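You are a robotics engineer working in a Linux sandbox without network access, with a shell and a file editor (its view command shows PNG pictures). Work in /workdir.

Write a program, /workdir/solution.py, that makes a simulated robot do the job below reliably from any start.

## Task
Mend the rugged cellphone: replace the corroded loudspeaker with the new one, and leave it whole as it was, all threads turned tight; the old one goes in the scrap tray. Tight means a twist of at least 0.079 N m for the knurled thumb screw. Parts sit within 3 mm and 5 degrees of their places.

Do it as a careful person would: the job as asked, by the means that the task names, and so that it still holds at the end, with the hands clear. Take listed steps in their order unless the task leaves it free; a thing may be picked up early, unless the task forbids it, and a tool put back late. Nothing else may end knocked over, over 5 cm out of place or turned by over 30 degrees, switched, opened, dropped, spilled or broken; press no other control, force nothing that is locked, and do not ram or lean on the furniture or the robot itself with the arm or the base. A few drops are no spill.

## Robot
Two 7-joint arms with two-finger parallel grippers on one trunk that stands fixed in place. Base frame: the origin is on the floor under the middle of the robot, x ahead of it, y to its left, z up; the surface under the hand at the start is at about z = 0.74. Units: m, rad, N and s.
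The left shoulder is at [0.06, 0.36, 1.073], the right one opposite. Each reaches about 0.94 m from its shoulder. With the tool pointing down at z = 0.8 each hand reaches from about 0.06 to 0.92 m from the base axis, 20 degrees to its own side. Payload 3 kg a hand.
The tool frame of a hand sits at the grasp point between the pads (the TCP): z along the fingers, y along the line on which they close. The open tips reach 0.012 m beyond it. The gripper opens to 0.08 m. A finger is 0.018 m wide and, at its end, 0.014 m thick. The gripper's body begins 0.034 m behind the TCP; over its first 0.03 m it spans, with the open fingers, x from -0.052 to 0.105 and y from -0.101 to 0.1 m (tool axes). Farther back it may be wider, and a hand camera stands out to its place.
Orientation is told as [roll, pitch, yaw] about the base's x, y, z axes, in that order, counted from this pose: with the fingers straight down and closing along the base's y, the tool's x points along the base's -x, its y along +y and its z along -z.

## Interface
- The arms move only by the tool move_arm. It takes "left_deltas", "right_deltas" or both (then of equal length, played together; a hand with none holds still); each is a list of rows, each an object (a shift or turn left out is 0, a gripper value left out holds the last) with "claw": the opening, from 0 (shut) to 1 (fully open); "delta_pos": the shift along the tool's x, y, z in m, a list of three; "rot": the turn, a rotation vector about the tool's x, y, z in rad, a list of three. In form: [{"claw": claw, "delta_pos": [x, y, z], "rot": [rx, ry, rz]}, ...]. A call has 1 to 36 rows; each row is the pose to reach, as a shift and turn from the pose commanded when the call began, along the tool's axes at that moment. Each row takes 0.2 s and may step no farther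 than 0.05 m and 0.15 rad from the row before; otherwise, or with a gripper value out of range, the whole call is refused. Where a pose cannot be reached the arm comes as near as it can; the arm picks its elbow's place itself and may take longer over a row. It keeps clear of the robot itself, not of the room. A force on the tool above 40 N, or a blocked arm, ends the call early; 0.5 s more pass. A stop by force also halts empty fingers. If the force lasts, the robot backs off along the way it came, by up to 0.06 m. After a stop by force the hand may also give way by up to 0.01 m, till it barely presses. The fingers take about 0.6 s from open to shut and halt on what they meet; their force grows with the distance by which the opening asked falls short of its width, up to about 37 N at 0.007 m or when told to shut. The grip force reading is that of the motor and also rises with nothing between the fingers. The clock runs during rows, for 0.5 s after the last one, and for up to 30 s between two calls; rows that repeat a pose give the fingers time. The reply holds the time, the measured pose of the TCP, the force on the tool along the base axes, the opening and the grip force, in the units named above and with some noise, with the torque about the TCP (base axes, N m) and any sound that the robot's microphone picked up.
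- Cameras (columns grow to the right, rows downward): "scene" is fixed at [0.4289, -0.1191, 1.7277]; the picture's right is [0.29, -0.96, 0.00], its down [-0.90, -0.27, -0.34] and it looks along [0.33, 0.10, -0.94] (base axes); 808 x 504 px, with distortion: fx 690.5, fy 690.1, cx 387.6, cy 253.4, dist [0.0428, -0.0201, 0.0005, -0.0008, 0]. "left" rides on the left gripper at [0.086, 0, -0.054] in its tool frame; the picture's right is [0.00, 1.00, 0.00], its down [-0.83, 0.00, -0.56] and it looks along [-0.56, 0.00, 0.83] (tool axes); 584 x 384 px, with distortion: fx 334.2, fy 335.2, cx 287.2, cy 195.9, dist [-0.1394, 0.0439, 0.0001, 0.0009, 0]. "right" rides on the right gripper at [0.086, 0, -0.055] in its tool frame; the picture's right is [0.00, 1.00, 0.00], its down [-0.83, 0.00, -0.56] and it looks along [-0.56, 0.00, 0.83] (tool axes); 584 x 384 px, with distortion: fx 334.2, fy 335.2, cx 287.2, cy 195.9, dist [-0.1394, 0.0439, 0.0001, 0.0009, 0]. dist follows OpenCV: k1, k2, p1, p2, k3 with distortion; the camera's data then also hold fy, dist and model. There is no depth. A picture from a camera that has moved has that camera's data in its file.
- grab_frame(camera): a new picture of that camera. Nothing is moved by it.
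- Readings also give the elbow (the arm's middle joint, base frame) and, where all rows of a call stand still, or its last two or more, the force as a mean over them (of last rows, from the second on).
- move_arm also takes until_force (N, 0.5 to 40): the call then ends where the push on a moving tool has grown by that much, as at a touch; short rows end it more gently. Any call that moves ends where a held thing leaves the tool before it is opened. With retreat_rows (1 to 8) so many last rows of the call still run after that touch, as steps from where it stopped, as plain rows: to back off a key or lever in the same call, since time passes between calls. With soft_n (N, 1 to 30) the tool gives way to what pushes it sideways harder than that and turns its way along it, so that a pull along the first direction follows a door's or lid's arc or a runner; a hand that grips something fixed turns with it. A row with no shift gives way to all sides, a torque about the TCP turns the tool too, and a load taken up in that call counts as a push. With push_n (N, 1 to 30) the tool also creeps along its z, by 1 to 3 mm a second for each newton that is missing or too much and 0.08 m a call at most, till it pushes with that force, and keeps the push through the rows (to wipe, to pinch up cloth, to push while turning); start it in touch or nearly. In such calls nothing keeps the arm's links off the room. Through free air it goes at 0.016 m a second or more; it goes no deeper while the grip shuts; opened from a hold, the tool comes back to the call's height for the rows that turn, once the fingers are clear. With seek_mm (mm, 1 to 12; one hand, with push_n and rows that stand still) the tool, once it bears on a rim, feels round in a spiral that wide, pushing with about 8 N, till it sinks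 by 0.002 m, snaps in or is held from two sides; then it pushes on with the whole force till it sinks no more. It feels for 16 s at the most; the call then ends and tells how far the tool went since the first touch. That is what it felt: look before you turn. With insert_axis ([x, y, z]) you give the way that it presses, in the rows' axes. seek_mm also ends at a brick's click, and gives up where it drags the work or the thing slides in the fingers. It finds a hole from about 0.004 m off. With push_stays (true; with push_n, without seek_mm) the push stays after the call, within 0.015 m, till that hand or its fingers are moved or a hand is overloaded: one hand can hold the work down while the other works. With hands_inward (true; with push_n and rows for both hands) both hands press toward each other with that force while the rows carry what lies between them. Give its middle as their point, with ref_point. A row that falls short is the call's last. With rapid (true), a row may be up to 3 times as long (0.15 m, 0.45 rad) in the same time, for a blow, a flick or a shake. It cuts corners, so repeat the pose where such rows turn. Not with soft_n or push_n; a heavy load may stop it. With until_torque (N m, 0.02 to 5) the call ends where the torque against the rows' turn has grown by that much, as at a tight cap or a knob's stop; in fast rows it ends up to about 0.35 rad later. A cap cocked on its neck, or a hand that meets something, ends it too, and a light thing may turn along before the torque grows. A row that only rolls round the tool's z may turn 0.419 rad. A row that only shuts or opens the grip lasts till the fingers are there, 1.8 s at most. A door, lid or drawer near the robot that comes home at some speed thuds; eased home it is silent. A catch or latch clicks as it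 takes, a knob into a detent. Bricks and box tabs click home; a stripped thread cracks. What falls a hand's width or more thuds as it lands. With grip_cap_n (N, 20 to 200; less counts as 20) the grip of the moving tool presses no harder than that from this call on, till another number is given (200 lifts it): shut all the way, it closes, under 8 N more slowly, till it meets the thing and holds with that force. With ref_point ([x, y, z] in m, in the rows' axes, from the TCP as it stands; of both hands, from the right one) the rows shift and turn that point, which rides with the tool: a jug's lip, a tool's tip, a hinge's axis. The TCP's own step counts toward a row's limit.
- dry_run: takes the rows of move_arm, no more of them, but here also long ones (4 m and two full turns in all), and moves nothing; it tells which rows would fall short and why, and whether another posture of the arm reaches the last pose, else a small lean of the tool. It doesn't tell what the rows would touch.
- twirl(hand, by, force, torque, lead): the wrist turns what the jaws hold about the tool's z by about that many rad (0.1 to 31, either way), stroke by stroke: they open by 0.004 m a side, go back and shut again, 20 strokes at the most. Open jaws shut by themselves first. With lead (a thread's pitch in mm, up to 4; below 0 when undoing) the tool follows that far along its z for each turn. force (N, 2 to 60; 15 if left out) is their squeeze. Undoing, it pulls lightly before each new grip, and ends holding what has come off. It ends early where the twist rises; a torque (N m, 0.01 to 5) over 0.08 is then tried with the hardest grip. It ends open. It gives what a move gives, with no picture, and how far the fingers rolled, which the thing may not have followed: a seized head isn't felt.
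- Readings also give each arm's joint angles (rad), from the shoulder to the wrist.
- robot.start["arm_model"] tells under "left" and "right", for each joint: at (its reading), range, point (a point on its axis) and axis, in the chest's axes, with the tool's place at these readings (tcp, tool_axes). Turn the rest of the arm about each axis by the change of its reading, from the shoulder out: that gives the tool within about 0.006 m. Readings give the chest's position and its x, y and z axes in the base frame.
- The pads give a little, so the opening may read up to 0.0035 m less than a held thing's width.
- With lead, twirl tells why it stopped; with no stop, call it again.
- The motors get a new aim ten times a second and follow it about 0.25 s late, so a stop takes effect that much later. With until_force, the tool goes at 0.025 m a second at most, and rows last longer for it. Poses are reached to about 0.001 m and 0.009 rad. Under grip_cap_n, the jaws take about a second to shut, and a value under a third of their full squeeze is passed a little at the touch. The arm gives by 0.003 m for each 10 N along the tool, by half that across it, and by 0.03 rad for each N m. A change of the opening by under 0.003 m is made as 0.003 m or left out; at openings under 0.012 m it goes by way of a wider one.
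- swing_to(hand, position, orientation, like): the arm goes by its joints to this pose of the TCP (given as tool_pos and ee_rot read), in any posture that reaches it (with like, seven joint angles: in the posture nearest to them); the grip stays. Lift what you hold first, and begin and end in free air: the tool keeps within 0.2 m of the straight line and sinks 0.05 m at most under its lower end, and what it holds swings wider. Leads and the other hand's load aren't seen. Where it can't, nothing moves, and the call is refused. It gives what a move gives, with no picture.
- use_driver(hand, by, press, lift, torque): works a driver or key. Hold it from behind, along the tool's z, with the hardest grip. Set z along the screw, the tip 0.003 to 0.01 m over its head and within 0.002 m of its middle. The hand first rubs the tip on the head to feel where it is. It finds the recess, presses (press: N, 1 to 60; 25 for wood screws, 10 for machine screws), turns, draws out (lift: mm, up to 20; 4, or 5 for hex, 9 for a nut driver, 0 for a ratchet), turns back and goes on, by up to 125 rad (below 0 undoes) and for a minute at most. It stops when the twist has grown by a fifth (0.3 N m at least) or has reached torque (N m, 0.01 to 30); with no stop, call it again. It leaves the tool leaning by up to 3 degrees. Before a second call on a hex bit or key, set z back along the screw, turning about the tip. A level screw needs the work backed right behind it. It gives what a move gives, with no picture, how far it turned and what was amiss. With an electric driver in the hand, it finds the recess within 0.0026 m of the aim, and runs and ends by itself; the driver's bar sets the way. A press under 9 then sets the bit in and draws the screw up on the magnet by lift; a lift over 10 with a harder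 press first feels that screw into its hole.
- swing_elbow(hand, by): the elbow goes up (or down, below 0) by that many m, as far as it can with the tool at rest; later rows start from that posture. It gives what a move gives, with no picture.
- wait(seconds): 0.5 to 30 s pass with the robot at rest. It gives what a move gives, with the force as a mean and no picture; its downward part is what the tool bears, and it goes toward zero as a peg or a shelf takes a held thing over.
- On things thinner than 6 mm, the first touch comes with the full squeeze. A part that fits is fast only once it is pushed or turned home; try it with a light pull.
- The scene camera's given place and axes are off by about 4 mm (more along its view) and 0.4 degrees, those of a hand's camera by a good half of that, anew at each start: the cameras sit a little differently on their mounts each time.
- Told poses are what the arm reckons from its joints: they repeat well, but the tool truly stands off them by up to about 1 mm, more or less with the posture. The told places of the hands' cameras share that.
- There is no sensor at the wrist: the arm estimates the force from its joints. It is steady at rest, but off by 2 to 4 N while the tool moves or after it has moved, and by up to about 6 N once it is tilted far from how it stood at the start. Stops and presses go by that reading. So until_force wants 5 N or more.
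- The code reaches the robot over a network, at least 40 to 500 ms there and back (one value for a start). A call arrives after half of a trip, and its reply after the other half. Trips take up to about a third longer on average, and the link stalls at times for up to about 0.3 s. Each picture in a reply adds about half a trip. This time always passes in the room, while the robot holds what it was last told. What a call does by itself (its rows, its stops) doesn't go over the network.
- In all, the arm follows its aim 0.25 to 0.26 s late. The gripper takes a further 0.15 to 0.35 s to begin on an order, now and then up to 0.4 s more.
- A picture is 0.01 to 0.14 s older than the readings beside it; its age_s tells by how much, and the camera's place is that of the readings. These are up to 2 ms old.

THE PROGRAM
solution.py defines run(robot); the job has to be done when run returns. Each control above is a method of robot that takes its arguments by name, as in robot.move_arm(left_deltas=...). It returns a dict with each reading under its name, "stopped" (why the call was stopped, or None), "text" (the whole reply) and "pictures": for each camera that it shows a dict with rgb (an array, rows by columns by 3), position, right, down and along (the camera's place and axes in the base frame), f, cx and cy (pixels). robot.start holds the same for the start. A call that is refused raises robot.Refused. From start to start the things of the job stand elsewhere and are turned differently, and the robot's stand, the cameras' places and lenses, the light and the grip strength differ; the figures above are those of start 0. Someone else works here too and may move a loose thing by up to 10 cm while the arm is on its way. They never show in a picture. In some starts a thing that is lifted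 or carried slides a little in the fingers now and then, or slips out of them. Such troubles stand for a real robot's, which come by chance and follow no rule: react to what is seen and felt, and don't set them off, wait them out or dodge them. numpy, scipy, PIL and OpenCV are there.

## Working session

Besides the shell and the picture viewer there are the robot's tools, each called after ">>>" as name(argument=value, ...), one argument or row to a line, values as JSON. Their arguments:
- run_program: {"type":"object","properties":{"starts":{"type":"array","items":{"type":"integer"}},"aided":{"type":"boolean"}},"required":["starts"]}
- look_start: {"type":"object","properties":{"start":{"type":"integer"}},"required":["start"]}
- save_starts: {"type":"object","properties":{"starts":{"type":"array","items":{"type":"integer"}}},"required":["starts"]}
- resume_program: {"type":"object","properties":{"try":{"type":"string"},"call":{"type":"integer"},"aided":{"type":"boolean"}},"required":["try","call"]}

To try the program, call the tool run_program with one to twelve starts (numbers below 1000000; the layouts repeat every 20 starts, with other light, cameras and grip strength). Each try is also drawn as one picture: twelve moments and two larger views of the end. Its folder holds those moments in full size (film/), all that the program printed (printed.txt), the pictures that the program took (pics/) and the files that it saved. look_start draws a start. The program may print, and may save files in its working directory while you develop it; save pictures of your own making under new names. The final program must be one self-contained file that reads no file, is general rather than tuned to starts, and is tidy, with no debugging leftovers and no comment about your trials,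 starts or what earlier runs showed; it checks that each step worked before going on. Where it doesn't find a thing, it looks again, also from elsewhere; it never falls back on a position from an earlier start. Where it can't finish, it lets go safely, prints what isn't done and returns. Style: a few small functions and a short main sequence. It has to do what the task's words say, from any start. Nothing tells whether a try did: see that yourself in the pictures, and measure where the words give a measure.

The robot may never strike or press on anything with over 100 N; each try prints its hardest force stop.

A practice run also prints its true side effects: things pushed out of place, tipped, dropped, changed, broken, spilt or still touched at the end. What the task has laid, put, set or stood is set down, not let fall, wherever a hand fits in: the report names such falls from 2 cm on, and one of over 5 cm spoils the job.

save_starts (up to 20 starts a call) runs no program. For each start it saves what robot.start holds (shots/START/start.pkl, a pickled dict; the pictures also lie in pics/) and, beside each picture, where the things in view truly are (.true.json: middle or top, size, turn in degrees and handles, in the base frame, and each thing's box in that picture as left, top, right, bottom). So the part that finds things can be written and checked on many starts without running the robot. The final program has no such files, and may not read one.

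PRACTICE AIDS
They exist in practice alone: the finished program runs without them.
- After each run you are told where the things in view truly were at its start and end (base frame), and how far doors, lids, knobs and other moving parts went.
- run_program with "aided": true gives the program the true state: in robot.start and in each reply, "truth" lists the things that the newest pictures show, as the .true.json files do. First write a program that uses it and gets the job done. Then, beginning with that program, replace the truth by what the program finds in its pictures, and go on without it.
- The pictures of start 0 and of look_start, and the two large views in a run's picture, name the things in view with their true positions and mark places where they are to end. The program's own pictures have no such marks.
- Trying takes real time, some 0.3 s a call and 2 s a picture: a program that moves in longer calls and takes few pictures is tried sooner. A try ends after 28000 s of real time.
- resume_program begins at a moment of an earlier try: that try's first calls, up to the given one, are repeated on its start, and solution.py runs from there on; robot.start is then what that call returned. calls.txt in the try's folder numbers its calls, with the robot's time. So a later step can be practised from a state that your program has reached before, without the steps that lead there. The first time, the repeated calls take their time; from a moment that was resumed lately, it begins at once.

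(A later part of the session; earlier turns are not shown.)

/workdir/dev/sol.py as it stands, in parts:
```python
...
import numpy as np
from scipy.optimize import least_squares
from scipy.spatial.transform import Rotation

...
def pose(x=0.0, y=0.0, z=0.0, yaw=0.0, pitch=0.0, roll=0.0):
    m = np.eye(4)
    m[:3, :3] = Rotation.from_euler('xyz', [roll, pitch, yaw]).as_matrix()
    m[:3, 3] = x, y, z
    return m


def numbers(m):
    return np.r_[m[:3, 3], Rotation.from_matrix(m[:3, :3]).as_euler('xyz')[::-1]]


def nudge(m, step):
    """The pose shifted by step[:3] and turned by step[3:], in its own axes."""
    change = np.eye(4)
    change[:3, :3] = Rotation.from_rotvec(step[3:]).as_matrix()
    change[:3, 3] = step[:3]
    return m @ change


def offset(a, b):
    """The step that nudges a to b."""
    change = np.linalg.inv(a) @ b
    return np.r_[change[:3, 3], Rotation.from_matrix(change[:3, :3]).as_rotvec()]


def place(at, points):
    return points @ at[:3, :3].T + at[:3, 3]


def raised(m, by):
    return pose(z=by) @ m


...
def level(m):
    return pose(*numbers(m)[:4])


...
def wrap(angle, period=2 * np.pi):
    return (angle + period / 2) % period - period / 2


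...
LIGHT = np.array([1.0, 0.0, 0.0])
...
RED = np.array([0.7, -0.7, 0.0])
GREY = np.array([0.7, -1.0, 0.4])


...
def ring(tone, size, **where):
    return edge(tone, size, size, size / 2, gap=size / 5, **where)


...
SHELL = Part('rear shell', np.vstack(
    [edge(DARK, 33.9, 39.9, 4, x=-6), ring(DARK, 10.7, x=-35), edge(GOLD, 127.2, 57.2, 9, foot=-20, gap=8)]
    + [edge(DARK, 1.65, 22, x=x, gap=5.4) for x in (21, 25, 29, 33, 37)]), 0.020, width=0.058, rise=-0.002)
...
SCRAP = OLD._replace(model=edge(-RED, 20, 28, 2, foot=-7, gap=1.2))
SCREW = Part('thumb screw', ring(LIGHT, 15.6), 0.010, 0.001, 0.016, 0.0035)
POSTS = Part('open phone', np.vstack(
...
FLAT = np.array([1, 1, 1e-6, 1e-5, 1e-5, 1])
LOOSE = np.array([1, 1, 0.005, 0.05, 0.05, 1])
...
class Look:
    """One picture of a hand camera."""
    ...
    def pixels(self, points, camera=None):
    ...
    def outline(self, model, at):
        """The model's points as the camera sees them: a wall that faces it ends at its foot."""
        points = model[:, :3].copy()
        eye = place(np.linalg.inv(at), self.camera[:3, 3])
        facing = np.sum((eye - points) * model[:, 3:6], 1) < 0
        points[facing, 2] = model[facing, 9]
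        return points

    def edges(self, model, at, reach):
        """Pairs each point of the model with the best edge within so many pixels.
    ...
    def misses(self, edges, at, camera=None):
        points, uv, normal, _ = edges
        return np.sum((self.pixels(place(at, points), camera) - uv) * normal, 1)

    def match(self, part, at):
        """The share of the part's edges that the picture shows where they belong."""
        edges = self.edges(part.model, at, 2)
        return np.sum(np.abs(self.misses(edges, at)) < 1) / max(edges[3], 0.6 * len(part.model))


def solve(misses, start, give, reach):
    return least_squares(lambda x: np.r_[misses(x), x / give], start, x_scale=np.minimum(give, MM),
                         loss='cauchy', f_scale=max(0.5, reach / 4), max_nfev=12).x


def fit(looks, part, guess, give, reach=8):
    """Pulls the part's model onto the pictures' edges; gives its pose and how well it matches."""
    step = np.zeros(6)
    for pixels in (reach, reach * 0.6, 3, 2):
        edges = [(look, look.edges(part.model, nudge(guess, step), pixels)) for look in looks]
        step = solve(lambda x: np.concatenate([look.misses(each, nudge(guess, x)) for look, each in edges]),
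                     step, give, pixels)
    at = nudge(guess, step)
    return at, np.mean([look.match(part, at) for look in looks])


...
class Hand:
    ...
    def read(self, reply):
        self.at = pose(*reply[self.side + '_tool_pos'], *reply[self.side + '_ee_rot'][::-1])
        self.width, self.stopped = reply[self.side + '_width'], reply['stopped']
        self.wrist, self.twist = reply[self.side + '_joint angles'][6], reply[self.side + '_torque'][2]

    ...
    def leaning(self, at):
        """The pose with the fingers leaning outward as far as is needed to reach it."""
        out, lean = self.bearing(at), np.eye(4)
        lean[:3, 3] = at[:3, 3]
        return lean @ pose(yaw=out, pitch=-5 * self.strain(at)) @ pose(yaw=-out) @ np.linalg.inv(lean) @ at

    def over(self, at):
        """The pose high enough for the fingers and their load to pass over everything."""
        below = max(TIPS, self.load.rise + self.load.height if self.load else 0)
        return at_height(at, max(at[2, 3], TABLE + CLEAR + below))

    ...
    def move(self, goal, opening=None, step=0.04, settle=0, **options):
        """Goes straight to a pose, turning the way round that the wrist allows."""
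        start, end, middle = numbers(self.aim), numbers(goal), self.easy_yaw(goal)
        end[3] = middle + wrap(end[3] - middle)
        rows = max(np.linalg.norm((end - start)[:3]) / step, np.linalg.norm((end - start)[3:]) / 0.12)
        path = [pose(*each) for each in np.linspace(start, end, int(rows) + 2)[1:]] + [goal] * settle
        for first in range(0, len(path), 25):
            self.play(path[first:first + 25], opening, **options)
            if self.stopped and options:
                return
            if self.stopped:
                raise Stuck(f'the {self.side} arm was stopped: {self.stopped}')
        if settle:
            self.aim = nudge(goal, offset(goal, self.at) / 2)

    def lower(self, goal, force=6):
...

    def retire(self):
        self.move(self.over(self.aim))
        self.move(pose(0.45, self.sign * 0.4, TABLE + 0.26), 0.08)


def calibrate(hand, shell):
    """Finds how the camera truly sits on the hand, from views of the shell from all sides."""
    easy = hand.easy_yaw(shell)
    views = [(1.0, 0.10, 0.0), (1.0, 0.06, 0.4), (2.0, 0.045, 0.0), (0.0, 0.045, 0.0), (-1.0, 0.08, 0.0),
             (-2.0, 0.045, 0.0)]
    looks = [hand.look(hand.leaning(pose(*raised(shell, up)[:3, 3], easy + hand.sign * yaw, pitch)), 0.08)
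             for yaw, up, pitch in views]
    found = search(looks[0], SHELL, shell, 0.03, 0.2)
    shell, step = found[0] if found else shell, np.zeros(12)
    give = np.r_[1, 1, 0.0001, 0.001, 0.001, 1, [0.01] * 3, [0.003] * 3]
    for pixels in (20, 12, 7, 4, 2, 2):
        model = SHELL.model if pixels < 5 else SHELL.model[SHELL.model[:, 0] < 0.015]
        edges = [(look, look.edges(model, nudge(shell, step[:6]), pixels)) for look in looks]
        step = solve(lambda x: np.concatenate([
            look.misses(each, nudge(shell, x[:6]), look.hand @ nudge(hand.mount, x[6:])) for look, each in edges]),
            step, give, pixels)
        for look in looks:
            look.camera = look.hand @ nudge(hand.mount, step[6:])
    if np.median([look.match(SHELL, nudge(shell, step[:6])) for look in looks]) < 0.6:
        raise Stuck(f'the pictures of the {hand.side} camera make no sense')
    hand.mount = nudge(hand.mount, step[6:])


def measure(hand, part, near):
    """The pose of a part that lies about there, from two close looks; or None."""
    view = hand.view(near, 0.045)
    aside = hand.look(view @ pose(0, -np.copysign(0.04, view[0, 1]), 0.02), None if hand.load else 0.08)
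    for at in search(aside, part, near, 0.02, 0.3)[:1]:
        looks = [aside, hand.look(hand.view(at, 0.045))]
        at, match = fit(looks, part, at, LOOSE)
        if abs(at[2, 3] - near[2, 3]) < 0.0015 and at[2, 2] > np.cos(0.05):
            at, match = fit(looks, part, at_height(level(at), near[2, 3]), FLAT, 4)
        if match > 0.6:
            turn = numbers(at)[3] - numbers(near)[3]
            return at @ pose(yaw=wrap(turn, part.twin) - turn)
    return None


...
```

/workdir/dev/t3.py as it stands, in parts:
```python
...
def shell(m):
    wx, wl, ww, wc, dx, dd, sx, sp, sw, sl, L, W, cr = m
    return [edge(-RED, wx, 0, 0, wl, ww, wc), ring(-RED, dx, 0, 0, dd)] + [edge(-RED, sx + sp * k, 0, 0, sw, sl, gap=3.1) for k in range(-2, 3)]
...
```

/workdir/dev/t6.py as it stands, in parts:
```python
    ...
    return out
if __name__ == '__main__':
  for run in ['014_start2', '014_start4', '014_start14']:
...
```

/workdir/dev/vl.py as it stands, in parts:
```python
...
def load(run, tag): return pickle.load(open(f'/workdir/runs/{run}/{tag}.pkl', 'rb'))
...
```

```bash
cd /workdir; grep -v "move_" runs/015_start4/log.txt | cut -c1-220; grep -v "move_" runs/015_start11/log.txt | cut -c1-220; grep move_ runs/015_start11/log.txt | cut -c1-200 | head -24
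cat > dev/lk.py <<'E'
import sys; sys.path.insert(0, '/workdir/dev')
import pickle, importlib, sol
from sol import *
np.set_printoptions(suppress=True, linewidth=250, precision=2, floatmode='fixed')
def show(m): n = numbers(m); return np.r_[n[:3] * 1000, np.degrees(n[3:])]
def small(s): return np.r_[s[:3] * 1000, np.degrees(s[3:])]
def get(run, n):
    d = pickle.load(open(f'/workdir/runs/{run}/L{n:03d}.pkl', 'rb')); p = dict(d['pic']); p['rgb'] = cv2.imdecode(p['rgb'], 1)
    l = Look(p, d['hand'], d['mount']); l.d = d; l.n = n; return l
def fits(run): return pickle.load(open(f'/workdir/runs/{run}/fits.pkl', 'rb'))
def draw(l, part=None, at=None, size=420, gamma=0.8):
    im = l.lens['rgb']
    if part is None: c = np.array([292, 192.]); half = 292
    else:
        uv = l.pixels(place(at, l.outline(part.model, at))); c = (uv.max(0) + uv.min(0)) / 2; half = max((uv.max(0) - uv.min(0)).max() * 0.6, 35)
    k = size / 2 / half
    out = cv2.warpAffine(((im / 255.) ** gamma * 255).astype(np.uint8), np.array([[k, 0, size / 2 - k * c[0]], [0, k, size / 2 - k * c[1]]]), (size, size), flags=cv2.INTER_CUBIC)[:, :, ::-1].copy()
    if part is not None:
        for p in (uv - c) * k + size / 2: cv2.circle(out, (int(p[0] * 8), int(p[1] * 8)), 10, (255, 0, 255), -1, cv2.LINE_AA, 3)
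        for p in (l.edges(part.model, at, 2)[1] - c) * k + size / 2: cv2.circle(out, (int(p[0] * 8), int(p[1] * 8)), 8, (0, 255, 0), -1, cv2.LINE_AA, 3)
    cv2.putText(out, str(l.n), (4, 14), 0, 0.5, (255, 0, 255), 1)
    return out
def sheet(ims, cols, out='/workdir/dev/a.png'):
    ims = list(ims)
    while len(ims) % cols: ims.append(0 * ims[0])
    cv2.imwrite(out, np.vstack([np.hstack(ims[i:i + cols]) for i in range(0, len(ims), cols)]))
def raw(run, ns, cols=4, scale=0.7, out='/workdir/dev/a.png'):
    ims = []
    for n in ns:
        i = cv2.resize(get(run, n).lens['rgb'][:, :, ::-1], None, fx=scale, fy=scale, interpolation=cv2.INTER_AREA).copy(); cv2.putText(i, str(n), (4, 14), 0, 0.5, (255, 0, 255), 1); ims.append(i)
    sheet(ims, cols, out)
if __name__ == '__main__': raw(sys.argv[1], [int(a) for a in sys.argv[2:]])
E
python dev/lk.py 015_start11 3 4 5 6 7 8 15 16 17 18 19 20
```

```text
  20    33.3 calibrated right [-1.4 -2.7  5.5 -0.5  0.5 -0.8]
  35    62.2 calibrated left [ 2.3  2.0 -1.3 -0.4 -0.4 -0.1]
  39    68.7   fit LOOSE rear shell [15, 16] [608.0 109.8 782.0 -90.2  -0.4  -0.5] 0.96 step [-1.0 -0.4  1.0 -0.5 -0.4 -0.3] true [608, 110, 771, -90.0, 0]
  39    68.7   fit FLAT rear shell [15, 16] [608.2 108.8 781.0 -90.0  -0.0   0.0] 0.74 step [ 1.0  0.2  0.0  0.0 -0.0  0.2] true [608, 110, 771, -90.0, 0]
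  39    68.7 === bring upper thumb screw to screw stand
  43    75.0   fit LOOSE upper thumb screw [17, 18] [607.7 165.2 790.8   0.5  -0.7   1.0] 0.53 step [ 0.3  0.2 -0.2  1.0 -0.7  0.6] true [608, 165, 782, -90.0, 0]
  43    75.0   fit FLAT upper thumb screw [17, 18] [607.5 165.1 791.0   0.5  -0.0   0.0] 0.5 step [-0.2 -0.1 -0.0  0.0 -0.0 -0.0] true [608, 165, 782, -90.0, 0]
  49    81.2   fit LOOSE upper thumb screw [20, 21] [608.2  54.7 791.1   0.1  -8.2  -0.1] 0.5 step [ 0.3  0.0  0.1 -0.1 -8.2 -0.2] true [608, 55, 782, -90.0, 0]
  65   103.0 end; cpu 5.16920717
  20    29.3 calibrated right [-1.5 -1.0 -0.2 -0.2  0.3 -0.0]
  35    56.0 calibrated left [-2.3 -2.0 -0.2 -0.5  0.0  0.2]
  39    61.9   fit LOOSE rear shell [15, 16] [757.9  59.4 778.9 -90.4  -0.2  -0.2] 0.92 step [ 1.6  1.2 -2.1 -0.2 -0.2  0.1] true [758, 60, 771, -90.0, 0]
  39    61.9 === bring upper thumb screw to screw stand
  43    67.5   fit LOOSE upper thumb screw [17, 18] [758.1 115.3 787.6   1.9  -0.3   1.2] 0.53 step [ 0.8  0.4 -1.1  1.2 -0.3  0.4] true [758, 115, 782, -90.0, 0]
  43    67.5   fit FLAT upper thumb screw [17, 18] [757.2 115.0 788.7   1.8  -0.0   0.0] 0.5 step [-0.9 -0.3 -0.0  0.0 -0.0 -0.2] true [758, 115, 782, -90.0, 0]
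  49    72.8   fit LOOSE upper thumb screw [20, 21] [757.7 115.2 788.0  -0.2  -0.8   0.8] 0.47 step [ 0.5  0.3 -0.7  0.8 -0.8  0.1] true [758, 115, 782, -90.0, 0]
  49    72.8   fit FLAT upper thumb screw [20, 21] [757.1 114.9 788.7  -0.3  -0.0   0.0] 0.44 step [-0.6 -0.2 -0.0  0.0 -0.0 -0.1] true [758, 115, 782, -90.0, 0]
  61    90.0   fit LOOSE upper thumb screw [26, 27] [757.5   4.2 787.8  -8.6  -0.9  -1.0] 0.56 step [ 0.6 -0.2 -0.9 -1.0 -0.9 -2.7] true [758, 5, 782, -90.0, 0]
  61    90.0   fit FLAT upper thumb screw [26, 27] [756.9   4.5 788.7 -14.1  -0.0  -0.0] 0.5 step [-0.6  0.2 -0.0 -0.0 -0.0 -5.6] true [758, 5, 782, -90.0, 0]
  65    96.0 end; cpu 4.998996369
   1     1.2     move_ r 3  [ 500.3 -220.3 1070.0    0.0    0.1    0.0] F [ 0.6 -0.4  0.6] Tz -0.06 w 0.08 g 0.1  
   3     3.1     move_ r 1  [ 500.2 -220.4 1070.1    0.0    0.0    0.0] F [ 0.6 -0.5  0.6] Tz -0.05 w 0.08 g 0.0  
   4     4.7     move_ r 5  [ 449.5 -399.7 1000.2    0.0    0.0    0.2] F [1.7 1.1 0.8] Tz 0.01 w 0.08 g 0.1  
   5     6.3     move_ l 5  [ 499.7  220.6 1069.5    0.0    0.0    0.1] F [0.2 0.4 0.8] Tz -0.07 w 0.08 g 0.1  
   7     8.9     move_ l 1  [ 499.8  220.6 1069.5    0.0    0.0    0.0] F [0.2 0.4 0.8] Tz -0.07 w 0.08 g 0.0  
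   8    10.6     move_ l 5  [449.9 399.7 999.9  -0.1   0.0  -0.1] F [ 0.1 -0.2  2.1] Tz 0.0 w 0.08 g 0.0  
   9    14.7     move_ r 17  [754.0  62.1 881.0  20.4  -6.2   1.1] F [ 1.3  0.1 -0.6] Tz -0.15 w 0.08 g 0.0  
  11    15.9     move_ r 6  [752.7  62.2 871.3  20.5  -0.9   1.1] F [0.9 0.9 1.7] Tz 0.09 w 0.08 g 0.0  ['right hand out of reach, approached as far as the arm can: row 2 (row 2: the arm is stretched;
  13    18.9     move_ r 11  [757.1  63.7 841.9 -37.7  -6.8  13.3] F [-1.4  0.2  0.8] Tz 0.05 w 0.08 g 0.1  
  15    23.4     move_ r 19  [756.0  62.8 833.3  78.1  -6.6  -8.3] F [ 0.1 -1.1  0.4] Tz 0.0 w 0.08 g 0.1  
  17    26.4     move_ r 11  [753.6  62.1 865.3 134.9   2.3  -8.2] F [ 0.4  0.4 -0.7] Tz -0.2 w 0.08 g 0.1  
  19    29.3     move_ r 11  [ 754.2   62.6  828.0 -167.9    6.8   -2.3] F [-1.2 -0.7  0.8] Tz 0.11 w 0.08 g 0.1  
  21    30.6     move_ r 1  [ 754.3   62.6  828.1 -167.9    6.8   -2.3] F [-1.1 -0.7  0.9] Tz 0.1 w 0.08 g 0.1  
  22    36.2     move_ r 25  [ 481.6 -350.7  978.9   20.6    0.1   -0.3] F [ 1.2 -0.7 -1.0] Tz 0.04 w 0.08 g 0.1  
  23    37.4     move_ r 3  [ 448.8 -400.9  997.6    0.2   -0.6    0.1] F [-1.3  2.4 -1.5] Tz -0.06 w 0.08 g 0.0  
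  24    40.8     move_ l 14  [753.3  62.6 881.2 -13.3   0.0  -0.2] F [-1.0 -1.1 -1.7] Tz -0.02 w 0.08 g 0.1  
  26    42.2     move_ l 6  [753.4  63.1 856.6 -13.3  14.3  -0.1] F [0.2 0.7 0.8] Tz -0.05 w 0.08 g 0.1  ['left hand out of reach, approached as far as the arm can: row 3 (row 3: the arm is stretched;
  28    45.4     move_ l 11  [754.6  62.0 833.6  44.2  -2.4  -3.7] F [0.2 1.5 1.0] Tz -0.01 w 0.08 g 0.1  
  30    50.1     move_ l 19  [753.6  62.1 829.4 -70.5  -1.2   2.0] F [-0.1  1.7 -0.7] Tz 0.01 w 0.08 g 0.0  
  32    53.0     move_ l 11  [ 753.6   62.8  863.0 -128.1    0.4    0.9] F [ 1.2  1.3 -2.9] Tz 0.06 w 0.08 g 0.0  
  34    56.0     move_ l 11  [753.4  62.4 826.7 174.9   0.6  -0.2] F [0.4 2.4 0.6] Tz -0.03 w 0.08 g 0.0  
  36    60.2     move_ l 16  [713.3  61.8 846.9 -90.0  -0.4   0.1] F [ 1.2 -0.4 -1.3] Tz -0.09 w 0.08 g 0.0  
  38    61.9     move_ l 4  [757.3  61.1 826.4 -90.6   0.1   0.2] F [-0.8 -0.6  0.1] Tz -0.02 w 0.08 g 0.0  
  40    65.9     move_ l 16  [758.0  74.5 853.2  -0.5  -0.1  -0.2] F [ 0.9  1.1 -0.9] Tz 0.0 w 0.08 g 0.0  
```

View /workdir/dev/a.png

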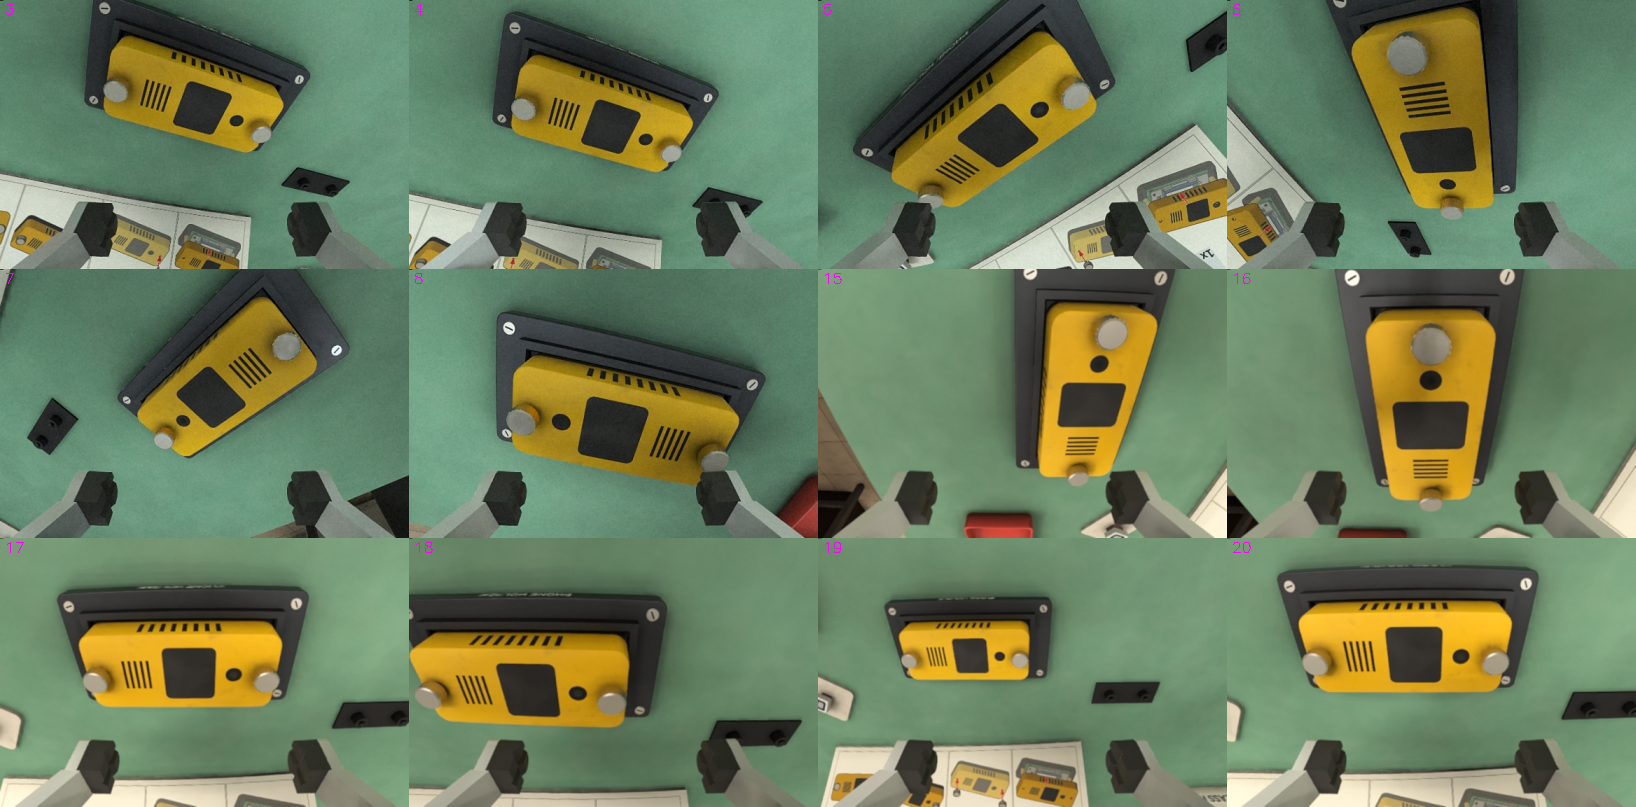

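```bash
cd /workdir; python - <<'E'
s = open('dev/sol.py').read()
a, b = s.index("def solve("), s.index("def fit(")
s = s[:a] + '''def solve(misses, step, give, reach):
    """Least squares that heeds stray edges little and keeps the step to about `give`."""
    for _ in range(3):
        miss = misses(step)
        weight = 1 / np.hypot(1, miss / max(0.4, reach / 4))
        slopes = np.array([misses(step + 1e-6 * unit) - miss for unit in np.eye(len(step))]) * 1e6
        step = step - np.linalg.lstsq(np.vstack([(slopes * weight).T, np.diag(1 / give)]),
                                      np.r_[miss * weight, step / give], rcond=None)[0]
    return step


''' + s[b:]
s = s.replace("from scipy.optimize import least_squares\n", "")
s = s.replace("GREY = np.array([0.7, -1.0, 0.4])", "GREY = np.array([0.7, -1.0, 0.4])\nSTEEL = np.array([0.2, -0.2, 0.8])")
s = s.replace("ring(LIGHT, 15.6)", "ring(STEEL, 15.6)")
open('dev/sol.py', 'w').write(s)
E
cat > dev/t9.py <<'E'
from lk import *
def calib(looks, shell, mount, give):
    step = np.zeros(12)
    for l in looks: l.camera = l.hand @ mount
    for pixels in (20, 12, 7, 4, 2, 2):
        model = SHELL.model if pixels < 5 else SHELL.model[SHELL.model[:, 0] < 0.015]
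        edges = [(look, look.edges(model, nudge(shell, step[:6]), pixels)) for look in looks]
        step = solve(lambda x: np.concatenate([look.misses(each, nudge(shell, x[:6]), look.hand @ nudge(mount, x[6:])) for look, each in edges]), step, give, pixels)
        for look in looks: look.camera = look.hand @ nudge(mount, step[6:])
    return step
if __name__ == '__main__':
  for run, c in (('015_start4', (0.608, 0.11)), ('015_start11', (0.758, 0.06))):
    for ns in (range(3, 9), range(9, 15)):
        for g in (np.r_[1, 1, 1e-5, 1e-4, 1e-4, 1, [0.01] * 3, [0.003] * 3], np.r_[1, 1, 1e-5, 1e-2, 1e-2, 1, [0.01] * 3, [0.03] * 3], np.r_[1, 1, 1e-5, 1e-3, 1e-3, 1, [0.01] * 3, [0.0005] * 3]):
            L = [get(run, n) for n in ns]; m = L[0].d['mount']; sh = pose(*c, 0.781, -np.pi / 2)
            x = calib(L, sh, m, g); at = nudge(sh, x[:6])
            print(run, L[0].d['side'], 'shell', small(x[:6]), 'mount', small(x[6:]), np.array([l.match(SHELL, at) for l in L]))
            print('     per view', [np.round(small(offset(sh, fit([l], SHELL, level(at), FLAT, 4)[0]))[[0, 1, 5]], 1).tolist() for l in L])
            if ns[0] == 9:
                M = [get(run, n) for n in (15, 16)]
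                for l in M: l.camera = l.hand @ nudge(m, x[6:])
                print('     pair', small(offset(sh, fit(M, SHELL, sh, LOOSE)[0])), [np.round(small(offset(sh, fit([l], SHELL, sh, FLAT)[0]))[[0, 1, 5]], 1).tolist() for l in M])
E
cd dev; python t9.py
```

```text
015_start4 right shell [-0.56  0.23  0.00 -0.00 -0.00  0.66] mount [-0.68 -2.67  5.55 -0.42  0.22 -0.38] [0.91 0.92 0.88 0.92 0.92 0.87]
     per view [[-0.7, 0.0, 0.5], [-0.4, 0.3, 0.5], [-0.5, 0.2, 0.6], [-0.6, 0.2, 0.7], [-0.6, 0.3, 0.9], [-0.5, 0.4, 0.8]]
015_start4 right shell [-0.62  0.23  0.00 -0.07  0.01  1.21] mount [-1.49 -2.78  5.60 -0.47  0.51 -0.83] [0.92 0.92 0.88 0.92 0.92 0.87]
     per view [[-0.7, 0.1, 1.0], [-0.6, 0.1, 0.9], [-0.5, 0.2, 1.1], [-0.7, 0.2, 1.2], [-0.7, 0.3, 1.5], [-0.6, 0.4, 1.4]]
015_start4 right shell [-0.48  0.23  0.00 -0.00 -0.03  0.31] mount [-0.12 -1.79  5.36 -0.05  0.00 -0.02] [0.83 0.87 0.87 0.91 0.92 0.87]
     per view [[-0.5, -0.3, 0.1], [-0.1, 0.2, 0.2], [-0.5, 0.2, -0.0], [-0.8, 0.2, 0.3], [-0.5, 0.5, 0.4], [-0.4, 0.3, 0.5]]
015_start4 left shell [ 0.11 -0.12  0.00 -0.00 -0.00 -0.08] mount [ 2.10  1.65 -0.45 -0.31 -0.30 -0.15] [0.95 0.87 0.91 0.85 0.98 0.87]
     per view [[0.0, -0.1, -0.1], [0.1, -0.3, 0.2], [0.1, -0.2, -0.1], [0.4, 0.1, 0.0], [0.1, -0.2, -0.2], [0.1, 0.1, 0.1]]
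     pair [ 0.11 -0.08  0.07 -0.42 -0.23 -0.09] [[0.3, -0.1, -0.0], [0.1, -0.1, -0.1]]
015_start4 left shell [ 0.13 -0.13  0.00 -0.03 -0.09 -0.20] mount [ 2.46  1.36 -0.37 -0.42 -0.43 -0.09] [0.96 0.88 0.88 0.91 0.97 0.86]
     per view [[0.1, -0.0, -0.2], [0.1, -0.4, 0.1], [0.1, -0.2, -0.3], [0.4, 0.1, -0.0], [0.2, -0.2, -0.4], [0.1, 0.1, 0.0]]
     pair [ 0.20 -0.04 -0.09 -0.49 -0.39 -0.22] [[0.3, -0.2, -0.1], [0.0, -0.1, -0.2]]
015_start4 left shell [ 0.07 -0.13  0.00 -0.01  0.00 -0.17] mount [ 1.42  2.41 -0.55 -0.02 -0.03 -0.02] [0.92 0.88 0.91 0.59 0.95 0.87]
     per view [[-0.3, -0.2, -0.3], [0.0, -0.4, -0.1], [0.1, -0.1, -0.2], [0.6, 0.1, -0.1], [0.2, -0.1, -0.1], [-0.0, -0.1, -0.1]]
     pair [ 0.03 -0.14  0.39 -0.09  0.16 -0.04] [[0.4, 0.1, -0.1], [0.2, -0.2, -0.0]]
015_start11 right shell [ 0.52  0.24 -0.00  0.00 -0.00 -0.13] mount [-1.29 -0.54 -0.66 -0.16  0.16  0.03] [0.98 0.94 0.87 0.94 0.95 0.91]
     per view [[0.5, 0.5, -0.3], [0.5, 0.1, -0.2], [0.5, 0.0, -0.3], [0.6, 0.3, -0.2], [0.4, 0.4, -0.0], [0.7, 0.2, 0.1]]
015_start11 right shell [ 0.52  0.26 -0.00  0.05 -0.06  0.04] mount [-1.62 -0.62 -0.64 -0.19  0.29 -0.11] [0.98 0.94 0.88 0.94 0.94 0.91]
     per view [[0.5, 0.5, -0.1], [0.5, 0.1, -0.1], [0.5, 0.1, -0.1], [0.6, 0.3, 0.0], [0.4, 0.4, 0.2], [0.7, 0.3, 0.3]]
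015_start11 right shell [ 0.54  0.23  0.00 -0.00 -0.03 -0.15] mount [-0.89 -0.19 -0.72 -0.02  0.02  0.01] [0.97 0.92 0.87 0.88 0.91 0.91]
     per view [[0.6, 0.4, -0.3], [0.6, 0.0, -0.2], [0.5, 0.1, -0.3], [0.5, 0.2, -0.2], [0.4, 0.4, -0.1], [0.7, 0.2, 0.2]]
015_start11 left shell [ 0.18 -0.07 -0.00 -0.00  0.00 -0.12] mount [-2.56 -0.56 -1.85 -0.38  0.14  0.06] [0.88 0.92 0.86 0.92 0.94 0.89]
     per view [[0.2, -0.3, -0.3], [0.2, 0.4, -0.1], [0.2, -0.3, -0.4], [0.2, 0.1, 0.0], [0.2, -0.0, -0.2], [0.1, -0.1, 0.1]]
     pair [ 0.49 -0.15 -0.02 -0.21  0.02 -0.19] [[0.5, -0.3, -0.2], [0.5, -0.1, -0.2]]
015_start11 left shell [ 0.18 -0.06 -0.00 -0.09  0.02 -0.09] mount [-2.63 -0.75 -1.80 -0.46  0.17  0.05] [0.90 0.92 0.85 0.92 0.94 0.88]
     per view [[0.2, -0.2, -0.3], [0.2, 0.4, -0.1], [0.2, -0.3, -0.4], [0.1, 0.1, 0.1], [0.2, -0.1, -0.2], [0.1, -0.1, 0.2]]
     pair [ 0.49 -0.15 -0.05 -0.20 -0.06 -0.14] [[0.5, -0.3, -0.1], [0.4, -0.1, -0.1]]
015_start11 left shell [ 0.16 -0.05 -0.00 -0.01  0.04 -0.12] mount [-2.25  0.34 -1.88 -0.04  0.03  0.01] [0.86 0.90 0.83 0.90 0.94 0.87]
     per view [[0.2, -0.6, -0.3], [0.2, 0.2, -0.1], [0.1, -0.3, -0.4], [0.2, 0.2, -0.1], [0.1, -0.0, -0.1], [0.1, -0.2, 0.3]]
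     pair [ 0.57 -0.14 -0.06 -0.34  0.36 -0.22] [[0.4, -0.4, -0.3], [0.6, -0.1, -0.2]]
```

```bash
cd /workdir; python - <<'E'
s = open('dev/sol.py').read()
def rep(a, b):
    global s
    assert s.count(a) == 1, (s.count(a), a)
    s = s.replace(a, b)
rep('''    at = nudge(guess, step)
    return at, np.mean''', '''    at = nudge(guess, step) @ pose(yaw=wrap(step[5], part.twin) - step[5])
    return at, np.mean''')
rep('''            turn = numbers(at)[3] - numbers(near)[3]
            return at @ pose(yaw=wrap(turn, part.twin) - turn)
''', '''            return at
''')
rep('''    views = [(1.0, 0.10, 0.0), (1.0, 0.06, 0.4), (2.0, 0.045, 0.0), (0.0, 0.045, 0.0), (-1.0, 0.08, 0.0),
             (-2.0, 0.045, 0.0)]
    looks = [hand.look(hand.leaning(pose(*raised(shell, up)[:3, 3], easy + hand.sign * yaw, pitch)), 0.08)
             for yaw, up, pitch in views]
''', '''    views = [(1, 0.0, 0.16), (1, 0.07, 0.06), (1, -0.07, 0.06), (2, 0.0, 0.045), (0, 0.0, 0.045), (-1, 0.0, 0.08),
             (-2, 0.0, 0.045)]
    looks = [hand.look(hand.leaning(pose(*shell[:3, 3], easy + hand.sign * yaw) @ pose(0, aside, up)), 0.08)
             for yaw, aside, up in views]
''')
rep("give = np.r_[1, 1, 0.0001, 0.001, 0.001, 1, [0.01] * 3, [0.003] * 3]", "give = np.r_[FLAT, [0.01] * 3, [0.004] * 3]")
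rep('''            self.aim = nudge(goal, offset(goal, self.at) / 2)
''', '''            miss = offset(goal, self.at)
            self.aim = nudge(goal, miss / 2 if np.linalg.norm(miss[:3]) < 0.002 else miss)
''')
rep('''    def retire(self):
        self.move(self.over(self.aim))
''', '''    def retire(self):
''')
open('dev/sol.py', 'w').write(s)
E
cat dev/sol.py dev/hook.py > solution.py
```

```text
(no output)
```

>>> run_program(
  starts=[4,11],
  aided=true,
)

```text
start 4: the program ran to its end; ended at 427 s after 157 calls; force stops 0; side effects: none; picture: runs/016_start4/film.png
truly, at the start (base frame, m): new loudspeaker middle [0.694, -0.059, 0.755], turned -105.0 degrees; yellow rear shell middle [0.608, 0.11, 0.771], turned -90.0 degrees; knurled thumb screw middle [0.608, 0.165, 0.782], turned -90.0 degrees; knurled thumb screw middle [0.608, 0.055, 0.782], turned -90.0 degrees; scrap tray top [0.538, -0.13, 0.744], turned -90.0 degrees; rugged cellphone middle [0.608, 0.11, 0.766], turned -90.0 degrees; scrap tray middle [0.538, -0.13, 0.751], turned -90.0 degrees; screw stand middle [0.688, 0.31, 0.746], turned -90.0 degrees; spare part rest middle [0.694, -0.059, 0.746], turned -105.0 degrees; leaflet middle [0.897, 0.101, 0.873], turned -82.0 degrees
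truly, at the end (base frame, m): new loudspeaker middle [0.694, -0.059, 0.755], turned -105.0 degrees; yellow rear shell middle [0.608, 0.11, 0.771], turned -90.0 degrees; knurled thumb screw middle [0.633, 0.183, 0.761], turned 166.0 degrees; knurled thumb screw middle [0.608, 0.055, 0.782], turned -90.0 degrees; scrap tray top [0.538, -0.13, 0.744], turned -90.0 degrees; screw stand middle [0.688, 0.31, 0.746], turned -90.0 degrees; scrap tray middle [0.538, -0.13, 0.751], turned -90.0 degrees; module board middle [0.603, -0.675, 0.746], turned -90.0 degrees; rugged cellphone middle [0.608, 0.11, 0.766], turned -90.0 degrees
Not finished: the upper thumb screw is nowhere to be seen
calls 157 looks 62 t 427.2

start 11: the program ran to its end; ended at 318 s after 99 calls; force stops 0; side effects: none; picture: runs/016_start11/film.png
truly, at the start (base frame, m): new loudspeaker middle [0.847, -0.166, 0.755], turned -124.0 degrees; yellow rear shell middle [0.758, 0.06, 0.771], turned -90.0 degrees; knurled thumb screw middle [0.758, 0.115, 0.782], turned -90.0 degrees; knurled thumb screw middle [0.758, 0.005, 0.782], turned -90.0 degrees; scrap tray top [0.688, -0.18, 0.744], turned -90.0 degrees; rugged cellphone middle [0.758, 0.06, 0.766], turned -90.0 degrees; screw stand middle [0.838, 0.26, 0.746], turned -90.0 degrees; scrap tray middle [0.688, -0.18, 0.751], turned -90.0 degrees
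truly, at the end (base frame, m): new loudspeaker middle [0.847, -0.166, 0.755], turned -124.0 degrees; yellow rear shell middle [0.758, 0.06, 0.771], turned -90.0 degrees; knurled thumb screw middle [0.686, 0.349, 0.748], turned 73.0 degrees; knurled thumb screw middle [0.758, 0.005, 0.782], turned -90.0 degrees; scrap tray top [0.688, -0.18, 0.744], turned -90.0 degrees; scrap tray middle [0.688, -0.18, 0.751], turned -90.0 degrees
Not finished: the screw stand is nowhere to be seen
calls 99 looks 42 t 317.5
```

```bash
cd /workdir; for s in 4 11; do awk '$1>=39 && $1<=112' runs/016_start$s/log.txt | cut -c1-230 | grep -v "move_ l [0-9]*  \[" | head -60; done; python dev/lk.py 016_start4 21 22 23 24 25 26 27 28; cp dev/a.png dev/b.png; python dev/lk.py 016_start11 21 22 23 24 25 26 27 28
```

```text
  40    69.9   fit LOOSE rear shell [17, 18] [607.8 110.3 781.4 -89.9   0.0  -0.4] 0.93 step [-0.0 -0.1  0.4 -0.4  0.0 -0.1] true [608, 110, 771, -90.0, 0]
  40    69.9   fit FLAT rear shell [17, 18] [607.8 110.0 781.0 -89.9  -0.0  -0.0] 0.94 step [ 0.3  0.0  0.0 -0.0 -0.0 -0.0] true [608, 110, 771, -90.0, 0]
  40    69.9 === bring upper thumb screw to screw stand
  44    76.1   fit LOOSE upper thumb screw [19, 20] [608.4 164.7 789.0   0.1  -0.9  -0.4] 0.75 step [ 1.6 -0.7 -2.0 -0.4 -0.9  0.0] true [608, 165, 782, -90.0, 0]
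  46    80.4     move_ l 8 {'until_force': 8} [609.0 164.3 794.1   0.0  -0.8  -0.4] F [-0.3 -0.3  3.9] Tz 0.1 w 0.0302 g 0.0  
  48   145.5     twirl l 0 {'by': -31, 'force': 20, 'lead': -0.8} [607.7 164.8 796.1 121.2   0.3   0.0] F [0.4 0.7 1.6] Tz -0.07 w 0.025 g 0.0  ['fingers rolled: -14.661', 'strokes: 6']
  50   220.4     twirl l 0 {'by': -31, 'force': 20, 'lead': -0.8} [607.7 165.9 797.6 111.8   0.6   0.4] F [0.8 0.8 0.2] Tz 0.27 w 0.0252 g 0.1  ['fingers rolled: -15.533', 'strokes: 6']
  52   265.3     twirl l 0 {'by': -31, 'force': 20, 'lead': -0.8} [608.0 165.5 803.7 112.0   0.0   0.6] F [ 1.2 -0.1 -0.9] Tz -0.02 w 0.0151 g 18.3 STOP ['fingers rolled: -9.425', 'strokes: 4', 'stopped: it has come off its thread
  53   266.2     move_ l 1 {'until_force': 20} [607.8 165.6 807.9 112.0   0.0   0.6] F [-0.5 -0.4 -0.5] Tz -0.07 w 0.0147 g 37.2  
  57   272.7   fit LOOSE screw stand [21, 22] [688.5 310.0 741.6   0.3   1.8   0.1] 1.0 step [ 0.6  0.1 -1.4  0.1  1.8  0.1] true [688, 310, 746, -90.0, 0]
  57   272.7   fit FLAT screw stand [21, 22] [687.9 309.8 743.0   0.2   0.0  -0.0] 0.52 step [-0.6 -0.2 -0.0 -0.0  0.0 -0.1] true [688, 310, 746, -90.0, 0]
  63   278.8   fit LOOSE screw stand [24, 25] [688.4 309.9 741.6   0.2   1.6   0.2] 1.0 step [ 0.7  0.0 -1.4  0.2  1.6  0.1] true [688, 310, 746, -90.0, 0]
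  63   278.8   fit FLAT screw stand [24, 25] [687.8 309.9 743.0   0.1   0.0   0.0] 0.49 step [-0.6 -0.0 -0.0  0.0  0.0 -0.1] true [688, 310, 746, -90.0, 0]
  67   284.9   fit LOOSE screw stand [26, 27] [604.0 180.3 745.1 -91.3  -3.8  -3.2] 0.62 step [-0.7  0.5  2.1 -3.2 -3.7 -1.4] true None
  67   284.9 put upper thumb screw grip [ 0.0  0.0 -3.5  0.0  0.0  0.0] goal [630.1 180.9 763.7 -91.3  -3.8  -3.2]
  69   286.5   fit HELD upper thumb screw [28] [630.8 182.9 806.5 -91.3  -4.4  -3.0] 0.62 step [-1.8  0.5  0.9 -0.0 -0.7 -0.0] true [630, 180, 797, 168.0, 5]
  71   290.6     move_ l 22 {'until_force': 6} [630.1 178.5 793.5 -91.4  -3.2  -2.9] F [ 1.2  0.1 -1.0] Tz 0.19 w 0.0147 g 36.7 STOP 
  72   302.6     move_ l 3 {'push_n': 8, 'seek_mm': 3} [631.2 183.1 772.9 -90.9  -3.0  -3.3] F [0.6 0.0 2.1] Tz 0.1 w 0.0147 g 36.9 STOP ['the left tool went since the first touch: [0.0007, 0.0046, -0.02]', 'stopped in row 3 (left
  74   306.0     move_ l 6 {'until_force': 20} [631.4 182.9 807.3 -90.9  -3.0  -3.3] F [ 1.1  0.6 -0.5] Tz 0.08 w 0.0298 g 0.0  
  74   306.0 put done, true [630, 182, 761, 168.0, 1]
  78   309.4   fit LOOSE upper thumb screw [29, 30] [629.8 181.0 767.0 -91.3  -0.6  -1.0] 0.47 step [-2.8 -1.8  3.4 -1.0 -0.6  0.0] true [630, 182, 761, 168.0, 1]
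  84   315.5   fit LOOSE upper thumb screw [32, 33] [629.4 182.3 761.6 -91.2  -0.3   0.3] 0.47 step [ 1.7  1.0 -2.1  0.3 -0.3  0.0] true [630, 182, 761, 168.0, 1]
  88   319.2   fit LOOSE upper thumb screw [34, 35] [629.7 181.6 768.1 -91.3  -0.0  -0.8] 0.72 step [-3.2 -1.9  4.5 -0.8 -0.0 -0.0] true [630, 182, 761, 168.0, 1]
  90   324.0     move_ l 18 {'until_force': 8} [630.2 181.4 793.9 -91.3  -0.3  -0.9] F [1.3 0.5 0.3] Tz 0.18 w 0.03 g 0.5 STOP 
  92   326.2     move_ l 3 {'until_force': 20} [630.2 182.2 807.0 -91.3  -0.3  -0.9] F [ 0.2  1.1 -1.3] Tz 0.01 w 0.03 g 0.0  
  96   329.7   fit LOOSE upper thumb screw [36, 37] [629.4 183.5 769.9 -91.3  -0.3   0.4] 0.91 step [-1.2 -0.5  1.8  0.4 -0.3 -0.0] true [630, 182, 761, 168.0, 1]
  98   335.4     move_ l 18 {'until_force': 8} [629.5 183.7 773.1 -91.2  -0.6   0.3] F [ 0.4 -0.2 -0.5] Tz 0.15 w 0.03 g 0.1  
 100   338.9     move_ l 6 {'until_force': 20} [628.9 182.9 808.0 -91.2  -0.5   0.3] F [-0.1 -1.8 -1.5] Tz -0.05 w 0.0147 g 36.8  
 104   342.4   fit LOOSE screw stand [38, 39] [604.6 181.3 746.6 -91.8  -0.6  -3.6] 0.61 step [-0.7  0.2  1.5 -3.6 -0.5 -1.8] true None
 104   342.4 put upper thumb screw grip [ 0.2 -0.2 -3.2 -0.1  0.3  0.1] goal [630.7 180.7 765.0 -91.8  -0.6  -3.6]
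 106   344.0   fit HELD upper thumb screw [40] [630.3 177.7 804.5 -91.6  -0.5  -3.7] 0.69 step [ 3.0 -0.0 -1.4 -0.0  0.2 -0.0] true [630, 180, 797, 168.0, 4]
 108   350.2     move_ l 21 {'until_force': 6} [631.8 184.1 773.2 -91.5  -1.0  -3.8] F [ 0.4 -1.3 -0.5] Tz 0.08 w 0.0147 g 37.2 STOP 
 109   367.5     move_ l 3 {'push_n': 8, 'seek_mm': 3} [634.9 184.4 772.4 -92.6  -0.7  -3.3] F [3.8 1.5 6.0] Tz 0.08 w 0.0147 g 36.6  ['the left tool went since the first touch: [0.0031, 0.0002, -0.0009]']
 111   371.2     move_ l 6 {'until_force': 20} [633.3 183.2 803.6 -91.6  -1.2  -3.8] F [ 1.9  0.8 -1.4] Tz 0.02 w 0.0298 g 0.1  
 111   371.2 put done, true [633, 183, 761, 166.0, 1]
  40    63.8   fit LOOSE rear shell [17, 18] [757.6  60.2 781.7 -90.0   0.3  -0.5] 0.96 step [-0.3 -0.3  0.7 -0.5  0.3 -0.0] true [758, 60, 771, -90.0, 0]
  40    63.8   fit FLAT rear shell [17, 18] [757.7  59.7 781.0 -90.1   0.0  -0.0] 0.92 step [ 0.5  0.1  0.0 -0.0  0.0 -0.1] true [758, 60, 771, -90.0, 0]
  40    63.8 === bring upper thumb screw to screw stand
  44    69.3   fit LOOSE upper thumb screw [19, 20] [757.7 114.6 790.1  -0.1  -0.4   0.6] 0.75 step [ 0.5  0.3 -0.9  0.6 -0.4 -0.0] true [758, 115, 782, -90.0, 0]
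  44    69.3   fit FLAT upper thumb screw [19, 20] [757.1 114.4 791.0  -0.1  -0.0   0.0] 0.88 step [-0.6 -0.3 -0.0  0.0 -0.0  0.0] true [758, 115, 782, -90.0, 0]
  46    73.0     move_ l 7 {'until_force': 8} [757.1 114.6 794.4   0.0   0.1  -0.2] F [-1.4 -0.2  2.6] Tz 0.02 w 0.0295 g 0.1  
  48   148.4     twirl l 0 {'by': -31, 'force': 20, 'lead': -0.8} [757.4 114.5 797.0  90.6   0.5  -0.7] F [1.4 1.4 0.0] Tz -0.08 w 0.025 g 0.1  ['fingers rolled: -17.279', 'strokes: 7']
  50   222.6     twirl l 0 {'by': -31, 'force': 20, 'lead': -0.8} [757.6 114.3 799.2  90.5   0.3  -0.2] F [-1.7  1.3 -0.7] Tz -0.02 w 0.025 g 0.0  ['fingers rolled: -15.708', 'strokes: 6']
  52   253.7     twirl l 0 {'by': -31, 'force': 20, 'lead': -0.8} [757.6 115.5 805.2  90.6   0.0   0.0] F [-1.2  1.5 -2.1] Tz 0.04 w 0.015 g 16.5 STOP ['fingers rolled: -6.283', 'strokes: 3', 'stopped: it has come off its thread a
  53   255.0     move_ l 1 {'until_force': 20} [757.6 115.7 809.1  90.6   0.0   0.0] F [-0.8  1.0 -2.2] Tz -0.01 w 0.0145 g 38.7  
  57   260.4   fit LOOSE screw stand [21, 22] [838.6 259.9 742.0  -0.3   1.9  -0.3] 0.99 step [ 0.3 -0.1 -1.0 -0.3  1.9 -0.2] true [838, 260, 746, -90.0, 0]
  57   260.4   fit FLAT screw stand [21, 22] [838.2 260.0 743.0  -0.0   0.0  -0.0] 0.51 step [-0.4  0.1 -0.0 -0.0  0.0  0.3] true [838, 260, 746, -90.0, 0]
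  63   265.7   fit LOOSE screw stand [24, 25] [838.7 259.7 741.9   0.0   1.8   0.1] 1.0 step [ 0.4  0.0 -1.1  0.1  1.8  0.0] true [838, 260, 746, -90.0, 0]
  63   265.7   fit FLAT screw stand [24, 25] [838.3 259.7 743.0  -0.0   0.0  -0.0] 0.57 step [-0.4  0.0 -0.0 -0.0  0.0 -0.0] true [838, 260, 746, -90.0, 0]
  67   271.4   fit LOOSE screw stand [26, 27] [760.9 130.4 750.7  89.5   1.2  -0.4] 0.35 step [-5.4  4.7  7.7 -0.4  1.2 -0.3] true [838, 260, 746, -90.0, 0]
  73   278.5   fit LOOSE screw stand [29, 30] [838.4 259.8 741.9  -0.1   1.9   0.0] 1.0 step [ 0.6 -0.0 -1.1  0.0  1.9  0.1] true [838, 260, 746, -90.0, 0]
  73   278.5   fit FLAT screw stand [29, 30] [837.9 259.8 743.0  -0.1   0.0   0.0] 0.52 step [-0.5  0.1 -0.0  0.0  0.0 -0.0] true [838, 260, 746, -90.0, 0]
  77   281.3   fit LOOSE screw stand [31, 32] [838.6 259.6 741.9  -0.1   1.8  -0.1] 1.0 step [ 0.4 -0.0 -1.1 -0.1  1.8  0.0] true [838, 260, 746, -90.0, 0]
  77   281.3   fit FLAT screw stand [31, 32] [838.2 259.7 743.0  -0.0   0.0   0.0] 0.57 step [-0.4  0.1 -0.0  0.0  0.0  0.1] true [838, 260, 746, -90.0, 0]
  85   292.4   fit LOOSE screw stand [35, 36] [838.6 259.6 741.7   0.0   1.9   0.0] 1.0 step [ 0.5 -0.0 -1.3  0.0  1.9 -0.0] true [838, 260, 746, -90.0, 0]
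  85   292.4   fit FLAT screw stand [35, 36] [838.1 259.7 743.0   0.0   0.0   0.0] 0.55 step [-0.5  0.1 -0.0  0.0  0.0  0.0] true [838, 260, 746, -90.0, 0]
  95   308.3   fit LOOSE screw stand [40, 41] [838.4 259.5 742.0  -0.2   1.9  -0.2] 1.0 step [ 0.5  0.0 -1.0 -0.2  1.9 -0.1] true [838, 260, 746, -90.0, 0]
  95   308.3   fit FLAT screw stand [40, 41] [838.0 259.6 743.0  -0.0   0.0  -0.0] 0.5 step [-0.4  0.0 -0.0 -0.0  0.0  0.1] true [838, 260, 746, -90.0, 0]
  99   317.5     move_ r 1  [ 449.5 -399.9  998.6    0.1    0.0    0.0] F [ 0.7  0.4 -0.4] Tz -0.09 w 0.08 g 0.0  
  99   317.5 end; cpu 7.188242328
```

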